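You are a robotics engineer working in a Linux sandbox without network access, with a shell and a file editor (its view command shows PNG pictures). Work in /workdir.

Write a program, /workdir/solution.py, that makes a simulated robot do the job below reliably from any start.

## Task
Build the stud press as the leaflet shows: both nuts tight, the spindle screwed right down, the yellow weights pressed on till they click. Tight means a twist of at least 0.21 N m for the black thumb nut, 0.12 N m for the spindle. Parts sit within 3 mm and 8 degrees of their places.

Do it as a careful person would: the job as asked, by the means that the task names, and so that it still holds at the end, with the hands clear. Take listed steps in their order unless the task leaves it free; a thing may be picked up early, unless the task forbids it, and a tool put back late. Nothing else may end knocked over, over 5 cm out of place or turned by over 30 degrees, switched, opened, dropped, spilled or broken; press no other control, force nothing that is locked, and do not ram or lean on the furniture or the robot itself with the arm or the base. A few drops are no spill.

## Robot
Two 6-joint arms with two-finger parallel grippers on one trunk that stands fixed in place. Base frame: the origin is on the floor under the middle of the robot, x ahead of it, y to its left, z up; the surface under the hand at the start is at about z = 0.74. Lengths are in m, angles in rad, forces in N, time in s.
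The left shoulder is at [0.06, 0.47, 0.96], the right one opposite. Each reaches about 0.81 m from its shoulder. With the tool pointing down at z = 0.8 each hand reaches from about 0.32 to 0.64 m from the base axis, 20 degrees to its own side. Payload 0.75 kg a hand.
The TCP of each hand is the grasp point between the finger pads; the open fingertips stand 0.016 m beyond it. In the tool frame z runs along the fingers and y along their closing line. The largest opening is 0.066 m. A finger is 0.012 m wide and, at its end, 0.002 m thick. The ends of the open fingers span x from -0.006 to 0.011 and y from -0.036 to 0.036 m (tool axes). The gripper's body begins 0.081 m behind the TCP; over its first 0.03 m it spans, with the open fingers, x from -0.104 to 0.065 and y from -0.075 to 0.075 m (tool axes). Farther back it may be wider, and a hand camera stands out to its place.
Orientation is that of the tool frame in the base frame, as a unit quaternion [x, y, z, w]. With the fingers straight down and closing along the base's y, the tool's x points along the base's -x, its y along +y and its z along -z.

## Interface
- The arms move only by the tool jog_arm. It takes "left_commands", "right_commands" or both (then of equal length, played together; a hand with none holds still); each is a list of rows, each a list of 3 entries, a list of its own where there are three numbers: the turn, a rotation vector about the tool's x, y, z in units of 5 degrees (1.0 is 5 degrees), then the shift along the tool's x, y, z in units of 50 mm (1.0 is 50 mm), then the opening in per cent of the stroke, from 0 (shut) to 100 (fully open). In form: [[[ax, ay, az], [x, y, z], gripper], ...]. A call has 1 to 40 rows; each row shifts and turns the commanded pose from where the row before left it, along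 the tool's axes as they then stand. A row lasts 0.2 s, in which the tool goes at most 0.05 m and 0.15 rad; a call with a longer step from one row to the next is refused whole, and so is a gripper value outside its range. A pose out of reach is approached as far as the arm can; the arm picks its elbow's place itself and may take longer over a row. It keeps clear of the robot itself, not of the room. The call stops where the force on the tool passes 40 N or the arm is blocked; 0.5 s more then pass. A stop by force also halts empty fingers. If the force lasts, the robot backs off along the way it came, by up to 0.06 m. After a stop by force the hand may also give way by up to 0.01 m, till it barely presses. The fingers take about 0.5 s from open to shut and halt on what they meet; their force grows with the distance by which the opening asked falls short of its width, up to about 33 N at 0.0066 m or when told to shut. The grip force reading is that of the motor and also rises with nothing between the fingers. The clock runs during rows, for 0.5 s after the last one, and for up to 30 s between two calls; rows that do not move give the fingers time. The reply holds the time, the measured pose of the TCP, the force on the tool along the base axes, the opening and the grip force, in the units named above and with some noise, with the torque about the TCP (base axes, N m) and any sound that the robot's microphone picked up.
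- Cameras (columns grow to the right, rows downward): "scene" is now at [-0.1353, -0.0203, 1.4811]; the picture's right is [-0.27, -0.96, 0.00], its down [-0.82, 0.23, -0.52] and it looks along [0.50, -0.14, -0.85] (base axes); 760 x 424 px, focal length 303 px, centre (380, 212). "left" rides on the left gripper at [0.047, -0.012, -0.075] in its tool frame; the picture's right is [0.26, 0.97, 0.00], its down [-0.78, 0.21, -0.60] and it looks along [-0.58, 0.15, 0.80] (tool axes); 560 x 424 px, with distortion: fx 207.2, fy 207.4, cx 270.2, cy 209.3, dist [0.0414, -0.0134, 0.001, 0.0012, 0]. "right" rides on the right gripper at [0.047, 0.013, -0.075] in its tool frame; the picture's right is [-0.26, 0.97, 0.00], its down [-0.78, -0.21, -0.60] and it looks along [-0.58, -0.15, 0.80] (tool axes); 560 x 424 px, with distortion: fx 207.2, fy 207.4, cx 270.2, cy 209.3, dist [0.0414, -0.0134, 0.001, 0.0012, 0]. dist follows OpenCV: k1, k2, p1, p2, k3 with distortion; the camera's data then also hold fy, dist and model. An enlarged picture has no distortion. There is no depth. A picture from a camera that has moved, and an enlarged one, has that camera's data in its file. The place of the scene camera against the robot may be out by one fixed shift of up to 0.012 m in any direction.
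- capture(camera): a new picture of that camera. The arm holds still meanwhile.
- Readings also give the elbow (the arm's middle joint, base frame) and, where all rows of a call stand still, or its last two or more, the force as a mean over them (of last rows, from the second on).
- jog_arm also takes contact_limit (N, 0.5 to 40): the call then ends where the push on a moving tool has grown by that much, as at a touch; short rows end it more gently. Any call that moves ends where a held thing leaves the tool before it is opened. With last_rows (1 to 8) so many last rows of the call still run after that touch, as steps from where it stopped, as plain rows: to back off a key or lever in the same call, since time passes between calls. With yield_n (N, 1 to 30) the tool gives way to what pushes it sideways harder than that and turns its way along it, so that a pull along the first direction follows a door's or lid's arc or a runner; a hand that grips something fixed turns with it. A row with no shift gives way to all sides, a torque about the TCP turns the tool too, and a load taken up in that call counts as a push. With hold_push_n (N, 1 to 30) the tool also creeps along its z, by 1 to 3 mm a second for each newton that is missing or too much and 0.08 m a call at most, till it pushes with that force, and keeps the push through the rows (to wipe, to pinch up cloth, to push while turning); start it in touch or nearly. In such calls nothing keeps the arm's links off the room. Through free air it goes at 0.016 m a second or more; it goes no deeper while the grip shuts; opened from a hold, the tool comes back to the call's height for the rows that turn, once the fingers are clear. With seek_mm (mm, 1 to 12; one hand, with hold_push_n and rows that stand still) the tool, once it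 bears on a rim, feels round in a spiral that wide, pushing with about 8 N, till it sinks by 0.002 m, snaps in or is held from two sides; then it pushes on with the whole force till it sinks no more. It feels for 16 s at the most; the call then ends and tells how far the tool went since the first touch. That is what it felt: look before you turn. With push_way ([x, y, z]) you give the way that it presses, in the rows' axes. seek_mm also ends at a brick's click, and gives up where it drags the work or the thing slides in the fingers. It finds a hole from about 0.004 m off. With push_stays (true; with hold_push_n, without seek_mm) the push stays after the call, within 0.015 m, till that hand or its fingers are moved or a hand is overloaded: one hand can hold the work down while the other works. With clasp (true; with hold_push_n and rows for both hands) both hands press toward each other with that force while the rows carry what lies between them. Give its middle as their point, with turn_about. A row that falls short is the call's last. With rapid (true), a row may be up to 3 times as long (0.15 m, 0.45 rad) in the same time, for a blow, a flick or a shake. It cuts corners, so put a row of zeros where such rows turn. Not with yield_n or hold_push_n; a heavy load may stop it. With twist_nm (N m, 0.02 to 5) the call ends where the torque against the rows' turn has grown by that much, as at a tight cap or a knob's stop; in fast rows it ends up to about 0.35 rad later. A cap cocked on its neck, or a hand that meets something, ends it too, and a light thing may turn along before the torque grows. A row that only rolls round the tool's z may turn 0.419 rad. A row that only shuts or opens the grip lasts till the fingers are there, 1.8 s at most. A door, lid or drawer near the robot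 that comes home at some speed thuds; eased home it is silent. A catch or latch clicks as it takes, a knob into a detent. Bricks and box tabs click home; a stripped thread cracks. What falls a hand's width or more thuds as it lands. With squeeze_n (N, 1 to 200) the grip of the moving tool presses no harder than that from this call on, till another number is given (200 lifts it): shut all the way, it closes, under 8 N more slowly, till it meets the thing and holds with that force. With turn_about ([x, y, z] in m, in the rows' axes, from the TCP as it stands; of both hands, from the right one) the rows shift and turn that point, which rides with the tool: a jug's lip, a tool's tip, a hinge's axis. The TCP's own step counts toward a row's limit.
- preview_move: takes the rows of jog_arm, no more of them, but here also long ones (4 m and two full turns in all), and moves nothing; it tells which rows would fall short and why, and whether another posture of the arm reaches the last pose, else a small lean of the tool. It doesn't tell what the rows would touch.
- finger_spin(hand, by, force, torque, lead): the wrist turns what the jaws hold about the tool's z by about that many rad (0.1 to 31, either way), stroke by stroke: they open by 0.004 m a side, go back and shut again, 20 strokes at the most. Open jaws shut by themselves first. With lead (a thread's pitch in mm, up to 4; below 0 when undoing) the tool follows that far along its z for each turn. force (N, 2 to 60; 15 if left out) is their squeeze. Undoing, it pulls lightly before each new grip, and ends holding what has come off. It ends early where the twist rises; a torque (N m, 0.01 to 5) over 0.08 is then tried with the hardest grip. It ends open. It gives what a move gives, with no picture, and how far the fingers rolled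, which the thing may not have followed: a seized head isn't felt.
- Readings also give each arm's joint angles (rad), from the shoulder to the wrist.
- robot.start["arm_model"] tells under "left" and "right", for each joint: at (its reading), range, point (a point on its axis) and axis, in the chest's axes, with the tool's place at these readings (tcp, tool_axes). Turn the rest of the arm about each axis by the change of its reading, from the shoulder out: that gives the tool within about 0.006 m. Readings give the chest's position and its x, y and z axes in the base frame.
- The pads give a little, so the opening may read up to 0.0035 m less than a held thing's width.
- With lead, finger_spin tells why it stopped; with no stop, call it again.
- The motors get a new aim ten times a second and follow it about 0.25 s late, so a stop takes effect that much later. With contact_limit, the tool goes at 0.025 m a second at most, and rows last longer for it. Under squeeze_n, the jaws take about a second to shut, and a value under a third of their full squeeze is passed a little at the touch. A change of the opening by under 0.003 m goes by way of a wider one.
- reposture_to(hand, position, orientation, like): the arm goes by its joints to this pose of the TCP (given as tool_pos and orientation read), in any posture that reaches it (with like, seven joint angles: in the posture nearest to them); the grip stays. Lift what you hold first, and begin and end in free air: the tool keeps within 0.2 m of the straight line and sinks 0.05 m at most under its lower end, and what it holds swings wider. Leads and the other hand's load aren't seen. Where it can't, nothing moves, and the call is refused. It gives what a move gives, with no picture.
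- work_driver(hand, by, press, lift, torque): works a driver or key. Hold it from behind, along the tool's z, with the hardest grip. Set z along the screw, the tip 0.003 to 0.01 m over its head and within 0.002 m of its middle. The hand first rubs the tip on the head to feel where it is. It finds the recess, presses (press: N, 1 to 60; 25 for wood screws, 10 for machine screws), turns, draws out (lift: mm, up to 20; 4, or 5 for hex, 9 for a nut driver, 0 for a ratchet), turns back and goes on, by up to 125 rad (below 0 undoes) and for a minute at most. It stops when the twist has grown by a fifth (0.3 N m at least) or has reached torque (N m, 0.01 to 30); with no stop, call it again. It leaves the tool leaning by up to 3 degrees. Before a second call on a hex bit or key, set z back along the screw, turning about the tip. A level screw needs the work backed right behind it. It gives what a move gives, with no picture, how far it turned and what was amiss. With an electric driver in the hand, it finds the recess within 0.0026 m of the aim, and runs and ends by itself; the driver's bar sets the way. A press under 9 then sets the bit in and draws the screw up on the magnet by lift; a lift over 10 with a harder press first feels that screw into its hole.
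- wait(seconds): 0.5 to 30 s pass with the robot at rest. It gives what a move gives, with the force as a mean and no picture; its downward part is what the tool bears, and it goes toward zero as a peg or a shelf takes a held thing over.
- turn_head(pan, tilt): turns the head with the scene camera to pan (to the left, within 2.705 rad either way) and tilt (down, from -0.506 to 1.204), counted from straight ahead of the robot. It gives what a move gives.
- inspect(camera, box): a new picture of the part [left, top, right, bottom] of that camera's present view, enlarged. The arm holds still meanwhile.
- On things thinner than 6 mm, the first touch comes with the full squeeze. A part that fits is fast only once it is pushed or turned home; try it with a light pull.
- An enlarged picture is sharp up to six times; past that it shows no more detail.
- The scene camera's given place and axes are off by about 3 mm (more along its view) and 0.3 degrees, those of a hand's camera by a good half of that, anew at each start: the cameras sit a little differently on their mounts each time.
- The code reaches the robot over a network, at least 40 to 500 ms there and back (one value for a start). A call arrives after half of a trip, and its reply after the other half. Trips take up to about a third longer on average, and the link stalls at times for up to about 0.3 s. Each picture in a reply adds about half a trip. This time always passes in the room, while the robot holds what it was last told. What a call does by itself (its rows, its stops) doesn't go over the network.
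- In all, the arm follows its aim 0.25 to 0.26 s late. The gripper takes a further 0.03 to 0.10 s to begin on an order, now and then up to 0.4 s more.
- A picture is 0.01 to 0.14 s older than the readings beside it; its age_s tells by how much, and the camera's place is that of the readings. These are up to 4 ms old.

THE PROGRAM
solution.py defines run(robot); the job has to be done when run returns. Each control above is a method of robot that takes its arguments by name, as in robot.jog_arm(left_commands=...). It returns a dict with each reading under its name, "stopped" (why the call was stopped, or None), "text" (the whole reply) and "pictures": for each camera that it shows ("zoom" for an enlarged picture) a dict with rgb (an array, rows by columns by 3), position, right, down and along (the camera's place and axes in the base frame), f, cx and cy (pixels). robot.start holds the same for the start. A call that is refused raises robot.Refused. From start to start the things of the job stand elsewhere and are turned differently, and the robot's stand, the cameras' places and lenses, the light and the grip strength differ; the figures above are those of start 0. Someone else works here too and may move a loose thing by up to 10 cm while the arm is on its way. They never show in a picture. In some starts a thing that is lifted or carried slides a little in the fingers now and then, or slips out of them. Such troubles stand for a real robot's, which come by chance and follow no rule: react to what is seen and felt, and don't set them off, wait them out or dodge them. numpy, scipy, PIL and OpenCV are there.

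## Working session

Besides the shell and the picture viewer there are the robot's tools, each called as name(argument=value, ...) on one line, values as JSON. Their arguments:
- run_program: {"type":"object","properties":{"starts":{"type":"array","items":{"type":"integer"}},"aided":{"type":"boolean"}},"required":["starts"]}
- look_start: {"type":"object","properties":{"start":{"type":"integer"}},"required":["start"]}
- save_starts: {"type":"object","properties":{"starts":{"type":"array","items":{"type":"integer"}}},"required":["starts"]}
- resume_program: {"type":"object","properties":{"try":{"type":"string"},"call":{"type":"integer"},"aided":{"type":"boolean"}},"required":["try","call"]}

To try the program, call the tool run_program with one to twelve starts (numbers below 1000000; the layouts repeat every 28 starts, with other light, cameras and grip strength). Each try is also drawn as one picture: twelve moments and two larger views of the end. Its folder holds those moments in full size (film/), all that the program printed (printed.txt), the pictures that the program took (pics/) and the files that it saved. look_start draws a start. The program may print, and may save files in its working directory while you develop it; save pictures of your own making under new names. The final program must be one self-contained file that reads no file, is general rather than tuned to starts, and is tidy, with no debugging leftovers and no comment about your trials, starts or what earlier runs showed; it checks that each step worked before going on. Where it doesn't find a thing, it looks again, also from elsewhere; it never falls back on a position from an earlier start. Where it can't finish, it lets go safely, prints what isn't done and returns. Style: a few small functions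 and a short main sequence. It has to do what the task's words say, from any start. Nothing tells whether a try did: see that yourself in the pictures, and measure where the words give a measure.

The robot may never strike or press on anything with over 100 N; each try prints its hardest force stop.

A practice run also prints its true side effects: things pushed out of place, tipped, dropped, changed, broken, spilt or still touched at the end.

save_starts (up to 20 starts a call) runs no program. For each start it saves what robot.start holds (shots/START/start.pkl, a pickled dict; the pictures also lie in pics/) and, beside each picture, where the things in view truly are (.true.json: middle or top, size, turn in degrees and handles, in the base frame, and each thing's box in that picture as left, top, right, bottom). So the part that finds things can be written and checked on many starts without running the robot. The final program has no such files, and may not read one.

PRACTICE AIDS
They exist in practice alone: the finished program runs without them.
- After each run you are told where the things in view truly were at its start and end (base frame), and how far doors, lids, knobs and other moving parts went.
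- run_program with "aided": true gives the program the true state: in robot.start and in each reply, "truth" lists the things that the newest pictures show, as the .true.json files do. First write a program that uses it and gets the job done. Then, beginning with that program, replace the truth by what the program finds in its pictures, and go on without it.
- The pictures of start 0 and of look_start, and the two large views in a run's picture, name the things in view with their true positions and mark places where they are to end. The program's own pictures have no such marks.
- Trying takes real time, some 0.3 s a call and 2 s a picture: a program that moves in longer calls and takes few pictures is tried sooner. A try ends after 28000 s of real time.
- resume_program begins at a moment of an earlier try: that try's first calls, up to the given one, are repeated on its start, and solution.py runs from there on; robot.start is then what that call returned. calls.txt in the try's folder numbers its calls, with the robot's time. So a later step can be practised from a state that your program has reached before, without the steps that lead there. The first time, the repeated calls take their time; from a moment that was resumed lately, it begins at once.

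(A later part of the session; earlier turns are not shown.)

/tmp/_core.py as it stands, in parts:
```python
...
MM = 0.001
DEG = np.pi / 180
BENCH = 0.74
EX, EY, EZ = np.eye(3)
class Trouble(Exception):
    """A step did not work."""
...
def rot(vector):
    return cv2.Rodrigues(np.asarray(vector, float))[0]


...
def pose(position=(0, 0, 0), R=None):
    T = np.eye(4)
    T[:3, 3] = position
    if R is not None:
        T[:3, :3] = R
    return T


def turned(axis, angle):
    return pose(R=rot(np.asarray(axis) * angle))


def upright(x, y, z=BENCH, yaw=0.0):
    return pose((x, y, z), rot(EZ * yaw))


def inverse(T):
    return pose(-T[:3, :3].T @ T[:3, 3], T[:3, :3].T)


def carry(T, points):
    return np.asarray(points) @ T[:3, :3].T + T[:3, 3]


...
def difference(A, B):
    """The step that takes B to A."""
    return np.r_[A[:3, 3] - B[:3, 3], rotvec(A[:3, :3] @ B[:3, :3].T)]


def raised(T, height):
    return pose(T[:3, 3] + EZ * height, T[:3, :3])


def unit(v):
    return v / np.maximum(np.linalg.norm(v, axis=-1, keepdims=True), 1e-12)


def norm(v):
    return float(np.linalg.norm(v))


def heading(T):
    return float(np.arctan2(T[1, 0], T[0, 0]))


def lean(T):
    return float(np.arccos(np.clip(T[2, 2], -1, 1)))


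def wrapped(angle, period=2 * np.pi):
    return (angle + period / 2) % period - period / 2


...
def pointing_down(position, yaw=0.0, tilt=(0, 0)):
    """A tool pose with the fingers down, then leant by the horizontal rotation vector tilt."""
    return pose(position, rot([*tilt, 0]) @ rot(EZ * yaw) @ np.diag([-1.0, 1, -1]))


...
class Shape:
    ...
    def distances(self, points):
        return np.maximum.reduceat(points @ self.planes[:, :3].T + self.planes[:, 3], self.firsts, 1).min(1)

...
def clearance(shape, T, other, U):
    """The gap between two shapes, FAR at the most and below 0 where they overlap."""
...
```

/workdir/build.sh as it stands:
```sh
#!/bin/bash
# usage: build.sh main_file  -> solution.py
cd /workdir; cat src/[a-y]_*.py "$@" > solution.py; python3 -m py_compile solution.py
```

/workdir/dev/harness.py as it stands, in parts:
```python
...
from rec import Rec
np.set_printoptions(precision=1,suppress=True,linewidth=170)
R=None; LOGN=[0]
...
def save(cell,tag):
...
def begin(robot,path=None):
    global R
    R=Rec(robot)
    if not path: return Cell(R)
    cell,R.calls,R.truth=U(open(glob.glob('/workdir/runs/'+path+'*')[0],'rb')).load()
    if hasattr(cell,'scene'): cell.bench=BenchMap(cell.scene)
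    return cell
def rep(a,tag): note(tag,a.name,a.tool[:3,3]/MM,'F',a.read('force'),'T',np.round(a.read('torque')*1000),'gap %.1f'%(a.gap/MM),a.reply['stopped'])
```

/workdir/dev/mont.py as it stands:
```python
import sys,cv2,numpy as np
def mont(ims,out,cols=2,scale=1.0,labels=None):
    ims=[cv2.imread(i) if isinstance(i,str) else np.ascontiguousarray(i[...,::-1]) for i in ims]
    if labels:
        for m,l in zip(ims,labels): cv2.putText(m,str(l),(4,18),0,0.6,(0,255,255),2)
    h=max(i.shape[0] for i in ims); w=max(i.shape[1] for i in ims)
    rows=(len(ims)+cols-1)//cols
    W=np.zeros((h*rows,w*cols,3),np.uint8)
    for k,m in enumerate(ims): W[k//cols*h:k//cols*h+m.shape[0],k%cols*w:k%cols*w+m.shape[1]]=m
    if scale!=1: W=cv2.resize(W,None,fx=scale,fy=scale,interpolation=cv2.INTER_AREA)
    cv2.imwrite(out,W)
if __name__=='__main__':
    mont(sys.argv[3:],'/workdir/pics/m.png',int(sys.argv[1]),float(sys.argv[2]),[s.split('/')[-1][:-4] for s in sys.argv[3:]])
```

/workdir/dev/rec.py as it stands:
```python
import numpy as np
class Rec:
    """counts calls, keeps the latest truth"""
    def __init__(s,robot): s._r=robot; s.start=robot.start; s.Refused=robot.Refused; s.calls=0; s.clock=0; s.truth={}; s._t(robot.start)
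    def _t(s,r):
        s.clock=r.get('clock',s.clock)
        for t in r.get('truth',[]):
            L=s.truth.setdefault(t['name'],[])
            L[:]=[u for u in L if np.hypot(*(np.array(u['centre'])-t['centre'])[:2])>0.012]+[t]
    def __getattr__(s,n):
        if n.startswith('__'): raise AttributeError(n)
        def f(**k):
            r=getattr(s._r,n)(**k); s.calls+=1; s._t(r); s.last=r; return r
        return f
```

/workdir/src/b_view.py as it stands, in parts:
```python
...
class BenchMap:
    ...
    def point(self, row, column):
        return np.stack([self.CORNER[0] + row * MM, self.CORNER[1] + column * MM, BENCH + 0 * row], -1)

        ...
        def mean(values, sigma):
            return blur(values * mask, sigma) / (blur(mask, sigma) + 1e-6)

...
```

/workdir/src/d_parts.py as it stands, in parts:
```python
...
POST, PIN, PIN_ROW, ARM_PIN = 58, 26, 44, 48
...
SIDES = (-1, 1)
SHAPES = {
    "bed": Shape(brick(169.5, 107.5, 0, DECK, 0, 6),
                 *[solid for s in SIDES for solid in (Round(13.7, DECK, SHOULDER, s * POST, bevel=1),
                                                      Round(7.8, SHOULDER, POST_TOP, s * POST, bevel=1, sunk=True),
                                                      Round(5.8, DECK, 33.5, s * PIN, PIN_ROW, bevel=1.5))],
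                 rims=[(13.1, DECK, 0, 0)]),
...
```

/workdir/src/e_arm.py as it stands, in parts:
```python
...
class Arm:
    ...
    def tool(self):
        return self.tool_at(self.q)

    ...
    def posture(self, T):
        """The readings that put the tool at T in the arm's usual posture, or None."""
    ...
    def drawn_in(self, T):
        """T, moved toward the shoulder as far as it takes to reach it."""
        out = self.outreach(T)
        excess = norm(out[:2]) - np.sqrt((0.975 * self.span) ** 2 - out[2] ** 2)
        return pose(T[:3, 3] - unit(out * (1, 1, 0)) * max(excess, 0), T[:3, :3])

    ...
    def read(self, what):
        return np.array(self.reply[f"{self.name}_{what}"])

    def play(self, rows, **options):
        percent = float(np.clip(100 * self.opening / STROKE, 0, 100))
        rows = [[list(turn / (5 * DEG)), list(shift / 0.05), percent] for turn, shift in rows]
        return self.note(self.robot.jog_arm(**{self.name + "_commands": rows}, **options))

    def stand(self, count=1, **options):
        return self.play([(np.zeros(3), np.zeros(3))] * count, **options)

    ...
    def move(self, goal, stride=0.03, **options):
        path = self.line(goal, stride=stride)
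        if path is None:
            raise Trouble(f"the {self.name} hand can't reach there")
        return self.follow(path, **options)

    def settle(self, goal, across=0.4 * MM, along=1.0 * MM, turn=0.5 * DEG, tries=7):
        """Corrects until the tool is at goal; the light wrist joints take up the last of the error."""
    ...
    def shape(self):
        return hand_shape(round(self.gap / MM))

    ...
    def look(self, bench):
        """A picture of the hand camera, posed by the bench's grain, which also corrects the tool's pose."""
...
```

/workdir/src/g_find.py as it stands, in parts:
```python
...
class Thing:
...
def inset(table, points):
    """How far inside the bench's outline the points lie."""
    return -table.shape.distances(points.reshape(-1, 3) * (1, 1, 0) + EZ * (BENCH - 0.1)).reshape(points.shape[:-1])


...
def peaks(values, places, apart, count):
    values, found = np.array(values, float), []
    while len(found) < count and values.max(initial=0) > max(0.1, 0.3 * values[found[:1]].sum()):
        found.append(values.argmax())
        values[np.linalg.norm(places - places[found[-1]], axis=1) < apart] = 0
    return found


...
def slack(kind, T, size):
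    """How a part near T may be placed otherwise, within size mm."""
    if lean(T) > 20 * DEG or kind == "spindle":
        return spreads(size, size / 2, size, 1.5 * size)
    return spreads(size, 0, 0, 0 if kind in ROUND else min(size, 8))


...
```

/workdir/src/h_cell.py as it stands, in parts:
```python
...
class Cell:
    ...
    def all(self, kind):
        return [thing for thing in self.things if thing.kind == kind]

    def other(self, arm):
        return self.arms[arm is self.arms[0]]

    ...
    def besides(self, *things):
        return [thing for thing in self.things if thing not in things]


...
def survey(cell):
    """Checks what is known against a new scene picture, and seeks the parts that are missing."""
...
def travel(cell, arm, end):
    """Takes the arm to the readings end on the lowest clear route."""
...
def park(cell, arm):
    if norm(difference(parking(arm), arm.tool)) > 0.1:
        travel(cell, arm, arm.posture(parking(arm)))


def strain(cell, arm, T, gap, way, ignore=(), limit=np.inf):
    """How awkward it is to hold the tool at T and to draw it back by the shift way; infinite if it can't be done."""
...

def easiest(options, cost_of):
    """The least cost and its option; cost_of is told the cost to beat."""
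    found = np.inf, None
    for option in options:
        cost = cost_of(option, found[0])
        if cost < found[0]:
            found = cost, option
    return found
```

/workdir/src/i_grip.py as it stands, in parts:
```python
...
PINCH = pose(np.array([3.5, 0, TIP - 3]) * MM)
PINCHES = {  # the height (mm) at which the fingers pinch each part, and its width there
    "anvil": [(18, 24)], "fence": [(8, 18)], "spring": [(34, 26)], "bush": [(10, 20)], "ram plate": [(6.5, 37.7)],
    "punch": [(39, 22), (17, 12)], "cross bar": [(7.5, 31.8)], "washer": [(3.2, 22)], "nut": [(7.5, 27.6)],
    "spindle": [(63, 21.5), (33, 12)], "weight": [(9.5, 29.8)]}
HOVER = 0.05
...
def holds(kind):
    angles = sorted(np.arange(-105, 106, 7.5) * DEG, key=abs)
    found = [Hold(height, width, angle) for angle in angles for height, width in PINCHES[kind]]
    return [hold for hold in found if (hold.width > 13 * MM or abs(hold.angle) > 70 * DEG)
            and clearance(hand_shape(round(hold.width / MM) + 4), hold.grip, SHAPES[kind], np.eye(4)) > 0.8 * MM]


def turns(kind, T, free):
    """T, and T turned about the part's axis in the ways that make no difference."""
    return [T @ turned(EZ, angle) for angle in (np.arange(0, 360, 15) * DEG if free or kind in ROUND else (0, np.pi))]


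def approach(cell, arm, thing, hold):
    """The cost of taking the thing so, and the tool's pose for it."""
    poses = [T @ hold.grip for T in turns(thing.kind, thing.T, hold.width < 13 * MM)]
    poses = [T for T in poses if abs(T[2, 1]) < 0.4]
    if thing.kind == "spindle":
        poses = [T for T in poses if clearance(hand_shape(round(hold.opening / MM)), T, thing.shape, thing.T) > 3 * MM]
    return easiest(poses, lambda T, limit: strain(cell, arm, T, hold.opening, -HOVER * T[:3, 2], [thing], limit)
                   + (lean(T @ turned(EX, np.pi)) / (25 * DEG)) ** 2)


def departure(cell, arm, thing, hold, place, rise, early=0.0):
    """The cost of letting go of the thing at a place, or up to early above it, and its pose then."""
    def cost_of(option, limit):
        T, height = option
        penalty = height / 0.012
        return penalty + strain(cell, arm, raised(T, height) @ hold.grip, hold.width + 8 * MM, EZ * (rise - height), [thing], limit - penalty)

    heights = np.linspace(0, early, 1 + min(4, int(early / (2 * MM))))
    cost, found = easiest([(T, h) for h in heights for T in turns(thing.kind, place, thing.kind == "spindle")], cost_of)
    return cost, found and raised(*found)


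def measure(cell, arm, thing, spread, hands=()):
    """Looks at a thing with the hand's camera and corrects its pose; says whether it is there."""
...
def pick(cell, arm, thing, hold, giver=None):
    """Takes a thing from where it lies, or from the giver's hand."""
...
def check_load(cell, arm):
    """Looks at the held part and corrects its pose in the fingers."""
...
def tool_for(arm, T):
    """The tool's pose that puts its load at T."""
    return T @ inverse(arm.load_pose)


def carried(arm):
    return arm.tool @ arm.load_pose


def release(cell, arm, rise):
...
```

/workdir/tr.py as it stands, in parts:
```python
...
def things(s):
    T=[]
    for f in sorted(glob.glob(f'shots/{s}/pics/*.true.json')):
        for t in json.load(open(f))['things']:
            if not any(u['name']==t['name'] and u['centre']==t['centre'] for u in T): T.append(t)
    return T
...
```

```bash
cd /workdir; for s in 13 3 0 6; do echo == $s; cat runs/015_start$s/log.txt | cut -c15- | paste -sd';' | sed 's/  */ /g'; done; ls -la runs/015_start13; du -sh runs; df -h /workdir | tail -1
```

```text
== 13
cal 7.871174392;survey 21.944148384000002;bed [390.8 13.6 817. ] 113 0;block [480.7 270.6 761. ] -90 0;obstacle [769. 284. 865.] 0 0;obstacle [ 772. -509. 865.] 0 0;cross bar [343.7 284.3 748. ] 91 0;ram plate [306.5 436.2 746. ] 174 0;rest [ 271. -232.8 742.2] 13 0;spring [ 393.9 -258.9 762.5] 0 0;spring [ 418.4 -198.3 762.5] 0 0;weight [ 541.2 -164.7 753. ] 0 0;weight [ 455.6 -319.8 753. ] 0 0;fence [266.7 93.6 747.9] 98 0;obstacle [ 508. -557. 757.5] 0 0;obstacle [ 416. -442. 757.5] 0 0;obstacle [ 307. -551. 757.5] 0 0;anvil [481.1 190.8 783.5] -90 0;nut [ 436.6 -131.8 747.1] 0 0;nut [ 315.6 -120.9 747.1] 0 0;bush [ 314.2 -297.3 748.5] 0 0;bush [ 507.9 -234.3 748.5] 0 0;washer [ 243.5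 -238.9 755. ] 13 0;washer [ 297.8 -226.2 755. ] 13 0;spindle [481.2 331.4 786.1] 0 2;punch [421. 231.1 753. ] -86 86;obstacle [ 298. -444. 757.5] 0 0;obstacle [ 409. -583. 757.5] 0 0;saved survey;254.42 MB
== 3
cal 9.050039185000001;survey 31.224329918;bed [466.1 -2.2 817. ] -84 0;block [511.4 246. 761. ] -92 0;obstacle [778. 195. 865.] 0 0;obstacle [ 777. -567. 865.] 0 0;cross bar [401.2 239.1 748. ] 88 0;ram plate [287.8 204.7 746. ] 75 0;rest [ 303.9 -384.3 742.2] 34 0;spring [ 337.6 -259.1 762.5] 0 0;spring [ 477.6 -140. 762.5] 0 0;weight [ 605.5 -237. 753. ] 0 0;weight [ 567.7 -305.8 753. ] 0 0;fence [326.6 -3. 747.9] 91 0;obstacle [ 426. -545. 757.5] 0 0;obstacle [ 518. -641. 757.5] 0 0;anvil [509.5 166.1 783.5] -92 0;nut [350.2 -90.8 747.1] 0 0;nut [ 264.7 -188. 747.1] 0 0;bush [ 405.1 -183.8 748.5] 0 0;bush [ 475. -305.2 748.5] 0 0;washer [ 280.4 -399.9 755. ] 34 0;washer [ 326.9 -368.9 755. ] 34 0;spindle [431.4 348.7 748.5] -175 88;punch [276.2 133.8 765. ] 0 0;obstacle [ 307. -547. 757.5] 0 0;saved survey;318.072 MB
== 0
cal 8.566826397;survey 27.618905918;bed [ 493.1 -134.6 817. ] -175 0;block [548.5 244. 761. ] -85 0;obstacle [796. 184. 865.] 0 0;obstacle [ 804. -560. 865.] 0 0;cross bar [405.6 140. 748. ] 95 0;ram plate [325.4 203.8 746. ] 82 0;rest [ 379. -266.8 742.2] 172 0;spring [ 427.7 -424.1 762.5] 0 0;spring [ 579.3 -331.9 762.5] 0 0;weight [ 698.5 -257.5 753. ] 0 0;weight [ 504.3 -378.8 753. ] 0 0;fence [ 678.2 -201.4 747.9] 170 0;obstacle [ 469. -543. 757.5] 0 0;obstacle [ 564. -647. 757.5] 0 0;anvil [556.9 164.4 783.5] -85 0;nut [ 294.5 -146.7 747.1] 0 0;nut [ 473.6 -289.6 747.1] 0 0;bush [313.9 -73.8 748.5] 0 0;bush [ 621. -267. 748.5] 0 0;washer [ 406.7 -270.8 755. ] 172 0;washer [ 351.5 -262.5 755. ] 172 0;spindle [501. 356.6 745.5] -54 92;punch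 [487.8 249.4 753.8] -84 89;obstacle [ 350. -546. 757.5] 0 0;saved survey;271.168 MB
== 6
cal 8.511232723;survey 31.420271405999998;bed [468.3 44.8 817. ] -80 0;block [519.5 286.8 761. ] -87 0;obstacle [775. 250. 865.] 0 0;obstacle [ 780. -535. 865.] 0 0;cross bar [407.3 265.3 748. ] 86 0;ram plate [353.7 61.4 746. ] 90 0;rest [ 419.9 -273. 742.2] -1 0;spring [290.9 -24. 762.5] 0 0;spring [ 335. -312.5 762.5] 0 0;weight [ 602.2 -230.9 753. ] 0 0;weight [ 406.3 -340.3 753. ] 0 0;fence [659.6 -86. 747.9] 96 0;obstacle [ 524. -606. 757.5] 0 0;obstacle [ 430. -490. 757.5] 0 0;anvil [522.8 206.3 783.5] -87 0;nut [ 417.9 -151.1 747.1] 0 0;nut [ 334.6 -248.7 747.1] 0 0;bush [375.9 -98.6 748.5] 0 0;bush [595. -48.8 748.5] 0 0;washer [ 391.7 -272.3 755. ] -1 0;washer [ 447.5 -273.1 755. ] -1 0;spindle [449.9 238.5 760.4] 131 67;punch [330.3 258.4 765. ] 0 0;obstacle [ 312. -493. 757.5] 0 0;obstacle [ 222. -508. 757.5] 0 0;obstacle [ 324. -576. 757.5] 0 0;saved survey;263.828 MB
total 10376
drwxr-xr-x  4 agent agent    4096 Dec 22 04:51 .
drwxr-xr-x 38 agent agent    4096 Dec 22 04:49 ..
-rw-r--r--  1 agent agent     739 Jan  1  1970 calls.txt
drwxr-xr-x  2 agent agent    4096 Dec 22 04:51 film
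-rw-r--r--  1 agent agent 1327750 Jan  1  1970 film.png
-rw-r--r--  1 agent agent    1354 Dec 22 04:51 log.txt
drwxr-xr-x  2 agent agent    4096 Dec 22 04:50 pics
-rw-r--r--  1 agent agent       0 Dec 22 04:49 printed.txt
-rw-r--r--  1 agent agent   63005 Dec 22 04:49 solution.py
-rw-r--r--  1 agent agent 9202773 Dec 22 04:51 state_0042_survey.pkl
1.1G	runs
/dev/vda        252G  2.6G   79G   4% /
```

```bash
cd /workdir; cat >> src/i_grip.py <<'E'


def set_down(cell, arm, wish, keep_out=()):
    """Stands the load on the free spot of the bench for which wish(points) is least."""
    thing, hold = arm.load, arm.hold
    check_load(cell, arm)
    spots = np.mgrid[0.2:0.66:0.02, -0.46:0.46:0.02, BENCH:1].reshape(3, -1).T
    spots = spots[inset(cell.table, spots) > 0.045]
    level = pose(R=rot(rotvec_between(carried(arm)[:3, 2], EZ)) @ carried(arm)[:3, :3]) if hold.angle < 60 * DEG else None
    costs = wish(spots)

    def cost_of(option, limit):
        k, place = option
        if costs[k] >= limit or inset(cell.table, carry(place, thing.shape.corners)).min() < 0.015:
            return np.inf
        room = np.array([clearance(thing.shape, place, other.shape, other.T) for other in cell.things + list(keep_out)])
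        if room.min() < 0.02:
            return np.inf
        return costs[k] + strain(cell, arm, tool_for(arm, place), hold.opening, EZ * HOVER, (), limit - costs[k])

    load, arm.load = arm.load, None
    places = [(k, upright(*spots[k], yaw)) for k in np.argsort(costs)[:150] for yaw in np.arange(0, 360, 30) * DEG]
    cost, found = easiest(places, cost_of)
    arm.load = load
    if not found:
        raise Trouble(f"there is no free spot for the {thing.kind}")
    place = found[1]
    travel(cell, arm, arm.posture(tool_for(arm, raised(place, 0.03))))
    check_load(cell, arm)
    arm.move(tool_for(arm, raised(place, 0.003)), stride=0.01, still=1)
    arm.settle(tool_for(arm, raised(place, 0.002)), 3 * MM, 1.5 * MM, 1 * DEG, 3)
    arm.move(raised(arm.tool, -(carried(arm)[2, 3] - BENCH) - 1 * MM), still=1)
    release(cell, arm, HOVER)
    thing.T = upright(*thing.T[:2, 3], BENCH, heading(thing.T))
    if not measure(cell, arm, thing, slack(thing.kind, thing.T, 4)):
        raise Trouble(f"the {thing.kind} didn't stay where it was set down")


def reach_of(arm, points):
    return np.linalg.norm((points - arm.points[1])[..., :2], axis=-1)


def shift(cell, thing, wish, keep_out=()):
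    """Moves a part to a better spot on the bench; wish(arm, points) rates the spots."""
    options = [(arm, hold) for hold in holds(thing.kind) if abs(hold.angle) < 50 * DEG for arm in cell.arms]
    cost, found = easiest(options, lambda option, limit: approach(cell, option[0], thing, option[1], limit)[0])
    if not found:
        raise Trouble(f"neither hand can take the {thing.kind}")
    arm, hold = found
    pick(cell, arm, thing, hold)
    set_down(cell, arm, lambda spots: wish(arm, spots), keep_out)
E
python3 - <<'E'
p='/workdir/src/i_grip.py'; s=open(p).read()
s=s.replace('''    level = pose(R=rot(rotvec_between(carried(arm)[:3, 2], EZ)) @ carried(arm)[:3, :3]) if hold.angle < 60 * DEG else None
''','')
s=s.replace("def approach(cell, arm, thing, hold):","def approach(cell, arm, thing, hold, limit=np.inf):")
s=s.replace('''    return easiest(poses, lambda T, limit: strain(cell, arm, T, hold.opening, -HOVER * T[:3, 2], [thing], limit)
                   + (lean(T @ turned(EX, np.pi)) / (25 * DEG)) ** 2)
''','''
    def cost_of(T, limit):
        penalty = (np.arccos(np.clip(-T[2, 2], -1, 1)) / (25 * DEG)) ** 2
        return penalty + strain(cell, arm, T, hold.opening, -HOVER * T[:3, 2], [thing], limit - penalty)

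    return easiest(poses, cost_of, limit)
''')
s=s.replace("def departure(cell, arm, thing, hold, place, rise, early=0.0):","def departure(cell, arm, thing, hold, place, rise, early, limit):")
s=s.replace('''turns(thing.kind, place, thing.kind == "spindle")], cost_of)''','''turns(thing.kind, place, thing.kind == "spindle")], cost_of, limit)''')
open(p,'w').write(s)
p='/workdir/src/h_cell.py'; s=open(p).read()
s=s.replace('''def easiest(options, cost_of):
    """The least cost and its option; cost_of is told the cost to beat."""
    found = np.inf, None
    for option in options:
        cost = cost_of(option, found[0])
        if cost < found[0]:
            found = cost, option
    return found''','''def easiest(options, cost_of, limit=np.inf):
    """The least cost under the limit, and its option; cost_of is told the cost to beat."""
    found = np.inf, None
    for option in options:
        cost = cost_of(option, limit)
        if cost < limit:
            found, limit = (cost, option), cost - 0.05
    return found''')
open(p,'w').write(s)
E
cat > src/j_bed.py <<'E'

# ---------------------------------------------------------------- drawing the bed within reach

def towed(posts, lead, goals):
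    """Where both posts end when one is drawn straight to each goal and the other trails it."""
    length, pull = 2 * POST * MM, goals - posts[lead]
    way, start = np.arctan2(pull[:, 1], pull[:, 0]), np.arctan2(*(posts[lead] - posts[1 - lead])[1::-1])
    end = way + 2 * np.arctan(np.tan(wrapped(start - way) / 2) * np.exp(-np.linalg.norm(pull, axis=1) / length))
    trailing = goals - length * np.column_stack([np.cos(end), np.sin(end), 0 * end])
    return np.stack([goals, trailing][::1 - 2 * lead], 1)


def bed_at(posts):
    return upright(*posts.mean(0), np.arctan2(*(posts[1] - posts[0])[1::-1]))


def posts_of(T):
    return carry(T, np.outer(SIDES, EX * POST * MM))


def misplacement(cell, posts):
    """By how much beds with these posts are out of the arms' reach, over the bench's edge or too near to things."""
    middle, along = posts.mean(-2), unit(posts[:, 1] - posts[:, 0])
    low, high = SHAPES["bed"].low, SHAPES["bed"].high
    rim = np.stack([middle + along * x + np.cross(EZ, along) * y
                    for x in np.linspace(low[0], high[0], 5) for y in np.linspace(low[1], high[1], 3)], 1)
    left, right = cell.arms
    excess = [reach_of(left, middle) - 0.552, reach_of(right, middle) - 0.548, 0.5 * (reach_of(right, posts).max(1) - 0.555),
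              -0.004 - inset(cell.table, rim).min(1), 0.215 - rim[..., 0].min(1)]
    for thing in cell.all("block") + cell.all("rest"):
        excess.append(0.03 - thing.shape.distances(carry(inverse(thing.T), rim.reshape(-1, 3))).reshape(rim.shape[:2]).min(1))
    return np.logaddexp(0, np.array(excess) / (3 * MM)).sum(0) * 3 * MM


def tows(cell):
    """The tows worth trying, best first: the post that leads, and the bed's poses along the way."""
    posts, found = posts_of(cell.bed.T), []
    goals = np.mgrid[0.22:0.46:0.008, -0.17:0.17:0.008, BENCH:1].reshape(3, -1).T
    for lead in (0, 1):
        costs = misplacement(cell, towed(posts, lead, goals)) + 0.02 * np.linalg.norm(goals - posts[lead], axis=1)
        for k in peaks(1 - costs, goals, 0.03, 8):
            found.append((costs[k], lead, [bed_at(p) for p in towed(posts, lead, np.linspace(posts[lead] + 1e-6, goals[k], 8))]))
    return [(lead, track) for cost, lead, track in sorted(found, key=lambda item: item[0])]


def tow_grip(cell, lead, track, ignore):
    """The arm and its poses at the start and the end of a tow, with the fingers closing along the pull."""
    bed, start = cell.bed, cell.bed.T
    points = [posts_of(T)[lead] for T in track]
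    way = np.arctan2(*(points[-1] - points[0])[1::-1])

    def poses(option):
        _, height, angle, side = option
        return [upright(*point[:2], BENCH + height, way + side * np.pi / 2) @ pointing_down((0, 0, 0), tilt=(0, angle))
                @ inverse(PINCH) for point in points]

    def cost_of(option, limit):
        cost = (option[2] / (40 * DEG)) ** 2 + option[1] / 0.05
        for k in (0, 7, 2, 4):
            bed.T, T = track[k], poses(option)[k]
            cost += strain(cell, option[0], T, 0.05, EZ * (0.175 - option[1]), ignore, limit - cost)
        bed.T = start
        return cost

    _, found = easiest(itertools.product(cell.arms, (0.085, 0.06), np.array([0, 15, -15, 30, -30, 42, -42, 52, -52]) * DEG, SIDES), cost_of)
    return found and (found[0], poses(found)[0], poses(found)[-1], 0.175 - found[1])


def tow(cell, arm, start, end, rise):
    park(cell, cell.other(arm))
    arm.opening = 0.05
    travel(cell, arm, arm.posture(raised(start, rise)))
    arm.look(cell.bench)
    arm.move(start, stride=0.015, still=1)
    arm.settle(start, 1.5 * MM, 3 * MM, 2 * DEG, 3)
    arm.grip(0)
    arm.stand(2)
    for _ in range(4):
        if norm(difference(end, arm.tool)[:2]) < 3 * MM or arm.gap < 8 * MM or not arm.move(end, stride=0.007, still=2):
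            break
        rep(arm, "tow")
    arm.play([(np.zeros(3), arm.tool[:3, :3].T @ unit(start[:3, 3] - end[:3, 3]) * 0.005)] * 2)
    arm.grip(0.05)
    arm.move(arm.drawn_in(raised(arm.tool, rise)), stride=0.015)


def draw_bed_near(cell):
    """Tows the bed by its posts to where both hands can work on it, after clearing its way."""
    for _ in range(14):
        now = misplacement(cell, posts_of(cell.bed.T)[None])[0]
        note("misplaced", now / MM, cell.bed.T[:3, 3] / MM, heading(cell.bed.T) / DEG)
        if now < 9 * MM:
            return
        for lead, track in tows(cell):
            swept = [Thing("bed", T) for T in track]
            blocking = [thing for thing in cell.besides(cell.bed)
                        if min(clearance(thing.shape, thing.T, bed.shape, bed.T) for bed in swept[1:]) < 0.015]
            grip = all(thing.kind in PINCHES for thing in blocking) and tow_grip(cell, lead, track, blocking)
            if grip:
                break
        else:
            raise Trouble("the bed can't be drawn within reach")
        note("tow", lead, track[-1][:3, 3] / MM, heading(track[-1]) / DEG, misplacement(cell, posts_of(track[-1])[None]) / MM, [t.kind for t in blocking], grip[0].name)
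        if blocking:
            thing = max(blocking, key=lambda thing: thing.middle[2])
            shift(cell, thing, lambda arm, spots: ((reach_of(arm, spots) - 0.38) / 0.1) ** 2
                  + np.linalg.norm(spots - thing.middle, axis=1) / 0.15, swept)
        else:
            tow(cell, *grip)
            cell.bed.T = track[-1]
            survey(cell)
E
cat > dev/x6.py <<'E'
def run(robot):
    s=os.getcwd().split('start')[-1]
    cell=begin(robot,f'015_start{s}/state_')
    try: draw_bed_near(cell)
    except Trouble as e: note('TROUBLE',e); raise
    save(cell,'bed')
E
./build.sh dev/harness.py dev/x6.py
cat > dev/off.py <<'E'
"""offline: load a saved cell"""
import sys,os; sys.path.insert(0,'/workdir'); sys.path.insert(0,'/workdir/dev')
import glob
_src=''.join(open(f).read() for f in sorted(glob.glob('/workdir/src/[a-y]_*.py'))+['/workdir/dev/harness.py'])
open('/tmp/_off.py','w').write(_src)
exec(compile(_src,'/tmp/_off.py','exec'),globals())
from mont import mont
class Dummy: start={}; Refused=Exception
def note(*a): print(*a)
def cell_at(path): return begin(Dummy(),path)
E
cat > /tmp/a.py <<'E'
from off import *
for s in (13,3,0,6):
    cell=cell_at(f'015_start{s}/state_'); t0=time.time()
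    print(s,'edge',cell.table.shape.low)
    for it in range(4):
        now=misplacement(cell,posts_of(cell.bed.T)[None])[0]; print('  ',cell.bed.T[:3,3]/MM,round(heading(cell.bed.T)/DEG),round(now/MM,1))
        if now<9*MM: break
        for lead,track in tows(cell):
            swept=[Thing('bed',T) for T in track]
            blocking=[t for t in cell.besides(cell.bed) if min(clearance(t.shape,t.T,b.shape,b.T) for b in swept[1:])<.015]
            g=tow_grip(cell,lead,track,blocking); print('     ',lead,[t.kind for t in blocking],g and (g[0].name,g[1][:3,3],g[1][:3,2],g[2][:3,3]),round(time.time()-t0))
            if g: break
        cell.bed.T=track[-1]; cell.things=cell.besides(*blocking)
E
sed -i 's/precision=1,suppress/precision=2,suppress/' dev/harness.py; ./py /tmp/a.py 2>&1 | tail -40
```

```text
/tmp/_off.py:1411: RuntimeWarning: invalid value encountered in scalar subtract
  cost += strain(cell, option[0], T, 0.05, EZ * (0.175 - option[1]), ignore, limit - cost)
13 edge [ 0.2  -0.8   0.54]
   [396.35  15.97 740.  ] 113 90.6
      1 ['fence'] ('left', array([0.38, 0.07, 0.84]), array([ 0.,  0., -1.]), array([ 0.26, -0.  ,  0.84])) 0
   [317.39 -10.41 740.  ] 172 1.5
3 edge [ 0.21 -0.8   0.54]
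   [460.1   -2.84 740.  ] -84 185.0
      0 ['fence', 'nut'] ('left', array([0.45, 0.05, 0.84]), array([ 0.07, -0.25, -0.97]), array([ 0.26, -0.  ,  0.84])) 0
   [317.52  -9.44 740.  ] -7 1.7
0 edge [ 0.24 -0.8   0.54]
   [ 492.51 -128.59  740.  ] -175 213.5
      0 ['cross bar', 'bush'] ('right', array([ 0.55, -0.12,  0.84]), array([ 0.14,  0.22, -0.97]), array([0.3 , 0.04, 0.84])) 0
   [330.81 -11.14 740.  ] -58 7.1
6 edge [ 0.21 -0.8   0.54]
   [462.43  43.8  740.  ] -80 207.6
      0 ['ram plate', 'spring'] ('left', array([0.45, 0.1 , 0.84]), array([ 0.,  0., -1.]), array([ 0.26, -0.03,  0.84])) 0
   [317.17 -16.22 740.  ] 10 5.5
```

```bash
cd /workdir; python3 - <<'E'
p='/workdir/src/j_bed.py'; s=open(p).read()
s=s.replace('''        costs = misplacement(cell, towed(posts, lead, goals)) + 0.02 * np.linalg.norm(goals - posts[lead], axis=1)
''','''        pull = goals - posts[lead]
        pushed = np.maximum(pull @ unit(posts[1 - lead] - posts[lead]), 0)
        costs = misplacement(cell, towed(posts, lead, goals)) + 0.02 * np.linalg.norm(pull, axis=1) + 0.15 * pushed
''')
s=s.replace('''        for k in (0, 7, 2, 4):
            bed.T, T = track[k], poses(option)[k]
            cost += strain(cell, option[0], T, 0.05, EZ * (0.175 - option[1]), ignore, limit - cost)
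''','''        for k in (0, 7, 2, 4):
            bed.T, T = track[k], poses(option)[k]
            if cost < limit:
                cost += strain(cell, option[0], T, 0.05, EZ * (0.175 - option[1]), ignore, limit - cost)
''')
open(p,'w').write(s)
E
./build.sh dev/harness.py dev/x6.py
```

```text
(no output)
```

resume_program(try="015_start13", call=42)

```text
start 13: the program ran to its end; ended at 149 s after 46 calls; force stops 0; side effects: none; picture: runs/016_start13/film.png
truly, at the start (base frame, m): press bed middle [0.397, 0.015, 0.817], turned 113.0 degrees; black anvil die middle [0.487, 0.193, 0.783], turned -90.0 degrees; white fence bar middle [0.273, 0.095, 0.748], turned 98.0 degrees; ram plate middle [0.312, 0.439, 0.746], turned -6.0 degrees; steel punch die middle [0.43, 0.234, 0.751], turned -88.0 degrees; blue cross bar middle [0.35, 0.286, 0.748], turned -89.0 degrees; red rubber spring middle [0.401, -0.257, 0.762], turned -158.0 degrees; brass guide bush middle [0.321, -0.296, 0.748], turned -115.0 degrees; thick washer middle [0.251, -0.238, 0.755], turned -77.0 degrees; red rubber spring middle [0.425, -0.197, 0.762], turned 113.0 degrees; brass guide bush middle [0.515, -0.233, 0.748], turned 81.0 degrees; thick washer middle [0.305, -0.225, 0.755], turned -77.0 degrees; black thumb nut middle [0.323, -0.12, 0.747], turned -137.0 degrees; black thumb nut middle [0.444, -0.13, 0.747], turned 48.0 degrees; spindle middle [0.487, 0.333, 0.787], turned 0.0 degrees; yellow fly weight middle [0.463, -0.319, 0.753], turned -62.0 degrees
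truly, at the end (base frame, m): press bed middle [0.318, -0.008, 0.817], turned 165.0 degrees; black anvil die middle [0.487, 0.193, 0.783], turned -90.0 degrees; white fence bar middle [0.286, 0.142, 0.748], turned -180.0 degrees; ram plate middle [0.312, 0.439, 0.746], turned -6.0 degrees; steel punch die middle [0.43, 0.234, 0.751], turned -88.0 degrees; blue cross bar middle [0.35, 0.286, 0.748], turned -89.0 degrees; red rubber spring middle [0.401, -0.257, 0.762], turned -158.0 degrees; brass guide bush middle [0.321, -0.296, 0.748], turned -115.0 degrees; thick washer middle [0.251, -0.238, 0.755], turned -77.0 degrees; red rubber spring middle [0.425, -0.197, 0.762], turned 113.0 degrees; brass guide bush middle [0.515, -0.233, 0.748], turned 81.0 degrees; thick washer middle [0.305, -0.225, 0.755], turned -77.0 degrees; black thumb nut middle [0.323, -0.12, 0.747], turned -137.0 degrees; black thumb nut middle [0.444, -0.13, 0.747], turned 48.0 degrees; spindle middle [0.487, 0.333, 0.787], turned 0.0 degrees; yellow fly weight middle [0.463, -0.319, 0.753], turned -62.0 degrees
```

```bash
cd /workdir; cat runs/016_start13/log.txt; tail -5 runs/016_start13/calls.txt; cd runs/016_start13; python3 ../../dev/mont.py 2 0.7 v*.jpg
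```

```text
[  42   80.8] misplaced 90.5778668865584 [396.35  15.97 740.  ] 113.10357035710308
[  42   80.8] tow 1 [316.51   0.96 740.  ] 167.00482423123117 [2.55] ['fence'] left
[  45   88.5] measure fence [267.14  93.44 740.  ] lean 0.0 d [ 0.44 -0.19  0.  ] [0.   0.   0.06] q 0.68 c 0.93/1.00
[  48   91.3] measure fence [267.    93.32 740.  ] lean 0.0 d [-0.14 -0.12  0.  ] [0.   0.   0.04] q 0.62 c 0.91/1.00
[  56   98.6] measure fence [267.44  93.47 739.95] lean 0.3 d [ 0.44  0.15 -0.05] [-0.23  0.25 -0.16] q 0.70 c 0.51/0.93
[  59  101.2] load fence [266.85  94.03 783.47] lean 0.6 d [-0.02 -0.06  0.07] [ 0.17 -0.09  0.05] q 0.66 
[  62  107.8] load fence [281.44 141.55 771.37] lean 0.6 d [ 0.04  0.02 -0.03] [-0.03 -0.04 -0.05] q 0.67 
[  70  116.5] measure fence [279.68 141.23 740.  ] lean 0.0 d [-0.3  -0.26  0.  ] [0.   0.   0.12] q 0.67 c 0.92/1.00
[  70  116.5] misplaced 90.5778668865584 [396.35  15.97 740.  ] 113.10357035710308
[  70  116.5] tow 1 [316.51   0.96 740.  ] 167.00482423123117 [2.55] [] left
[  76  132.4] tow left [287.59  24.11 836.88] F [ 6.3  8.1 -2. ] T [ -80.  240. -110.] gap 13.8 None
[  77  134.6] tow left [280.48  19.82 837.13] F [12.3  3.5 -2.8] T [  0. -10.  80.] gap 13.8 None
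[  78  136.5] tow left [260.04   9.57 837.57] F [14.8  3.6 -0.6] T [-30.  20.  20.] gap 13.8 None
[  88  146.1] misplaced 2.546907670550848 [316.51   0.96 740.  ] 167.00482423123117
[  88  146.1] saved bed
84 146.8 s inspect
85 147.3 s inspect
86 147.7 s inspect
87 148.1 s inspect
88 148.6 s inspect
```

```bash
cd /workdir && cat build.sh && wc -l src/*.py dev/*.py
```

```text
#!/bin/bash
# usage: build.sh main_file  -> solution.py
cd /workdir; cat src/[a-y]_*.py "$@" > solution.py; python3 -m py_compile solution.py
  112 src/a_math.py
  197 src/b_view.py
  215 src/c_shape.py
   51 src/d_parts.py
  225 src/e_arm.py
   51 src/f_calib.py
  167 src/g_find.py
  148 src/h_cell.py
  184 src/i_grip.py
  114 src/j_bed.py
   43 dev/base.py
    9 dev/data.py
   17 dev/dims.py
   51 dev/harness.py
   71 dev/kin.py
   31 dev/lib.py
   13 dev/mont.py
   10 dev/off.py
   15 dev/plot.py
   14 dev/rec.py
    5 dev/see.py
   19 dev/t_find.py
   42 dev/tex.py
   49 dev/tex2.py
   52 dev/x1.py
   26 dev/x2.py
   17 dev/x3.py
   15 dev/x4.py
    6 dev/x5.py
    6 dev/x6.py
 1975 total
```

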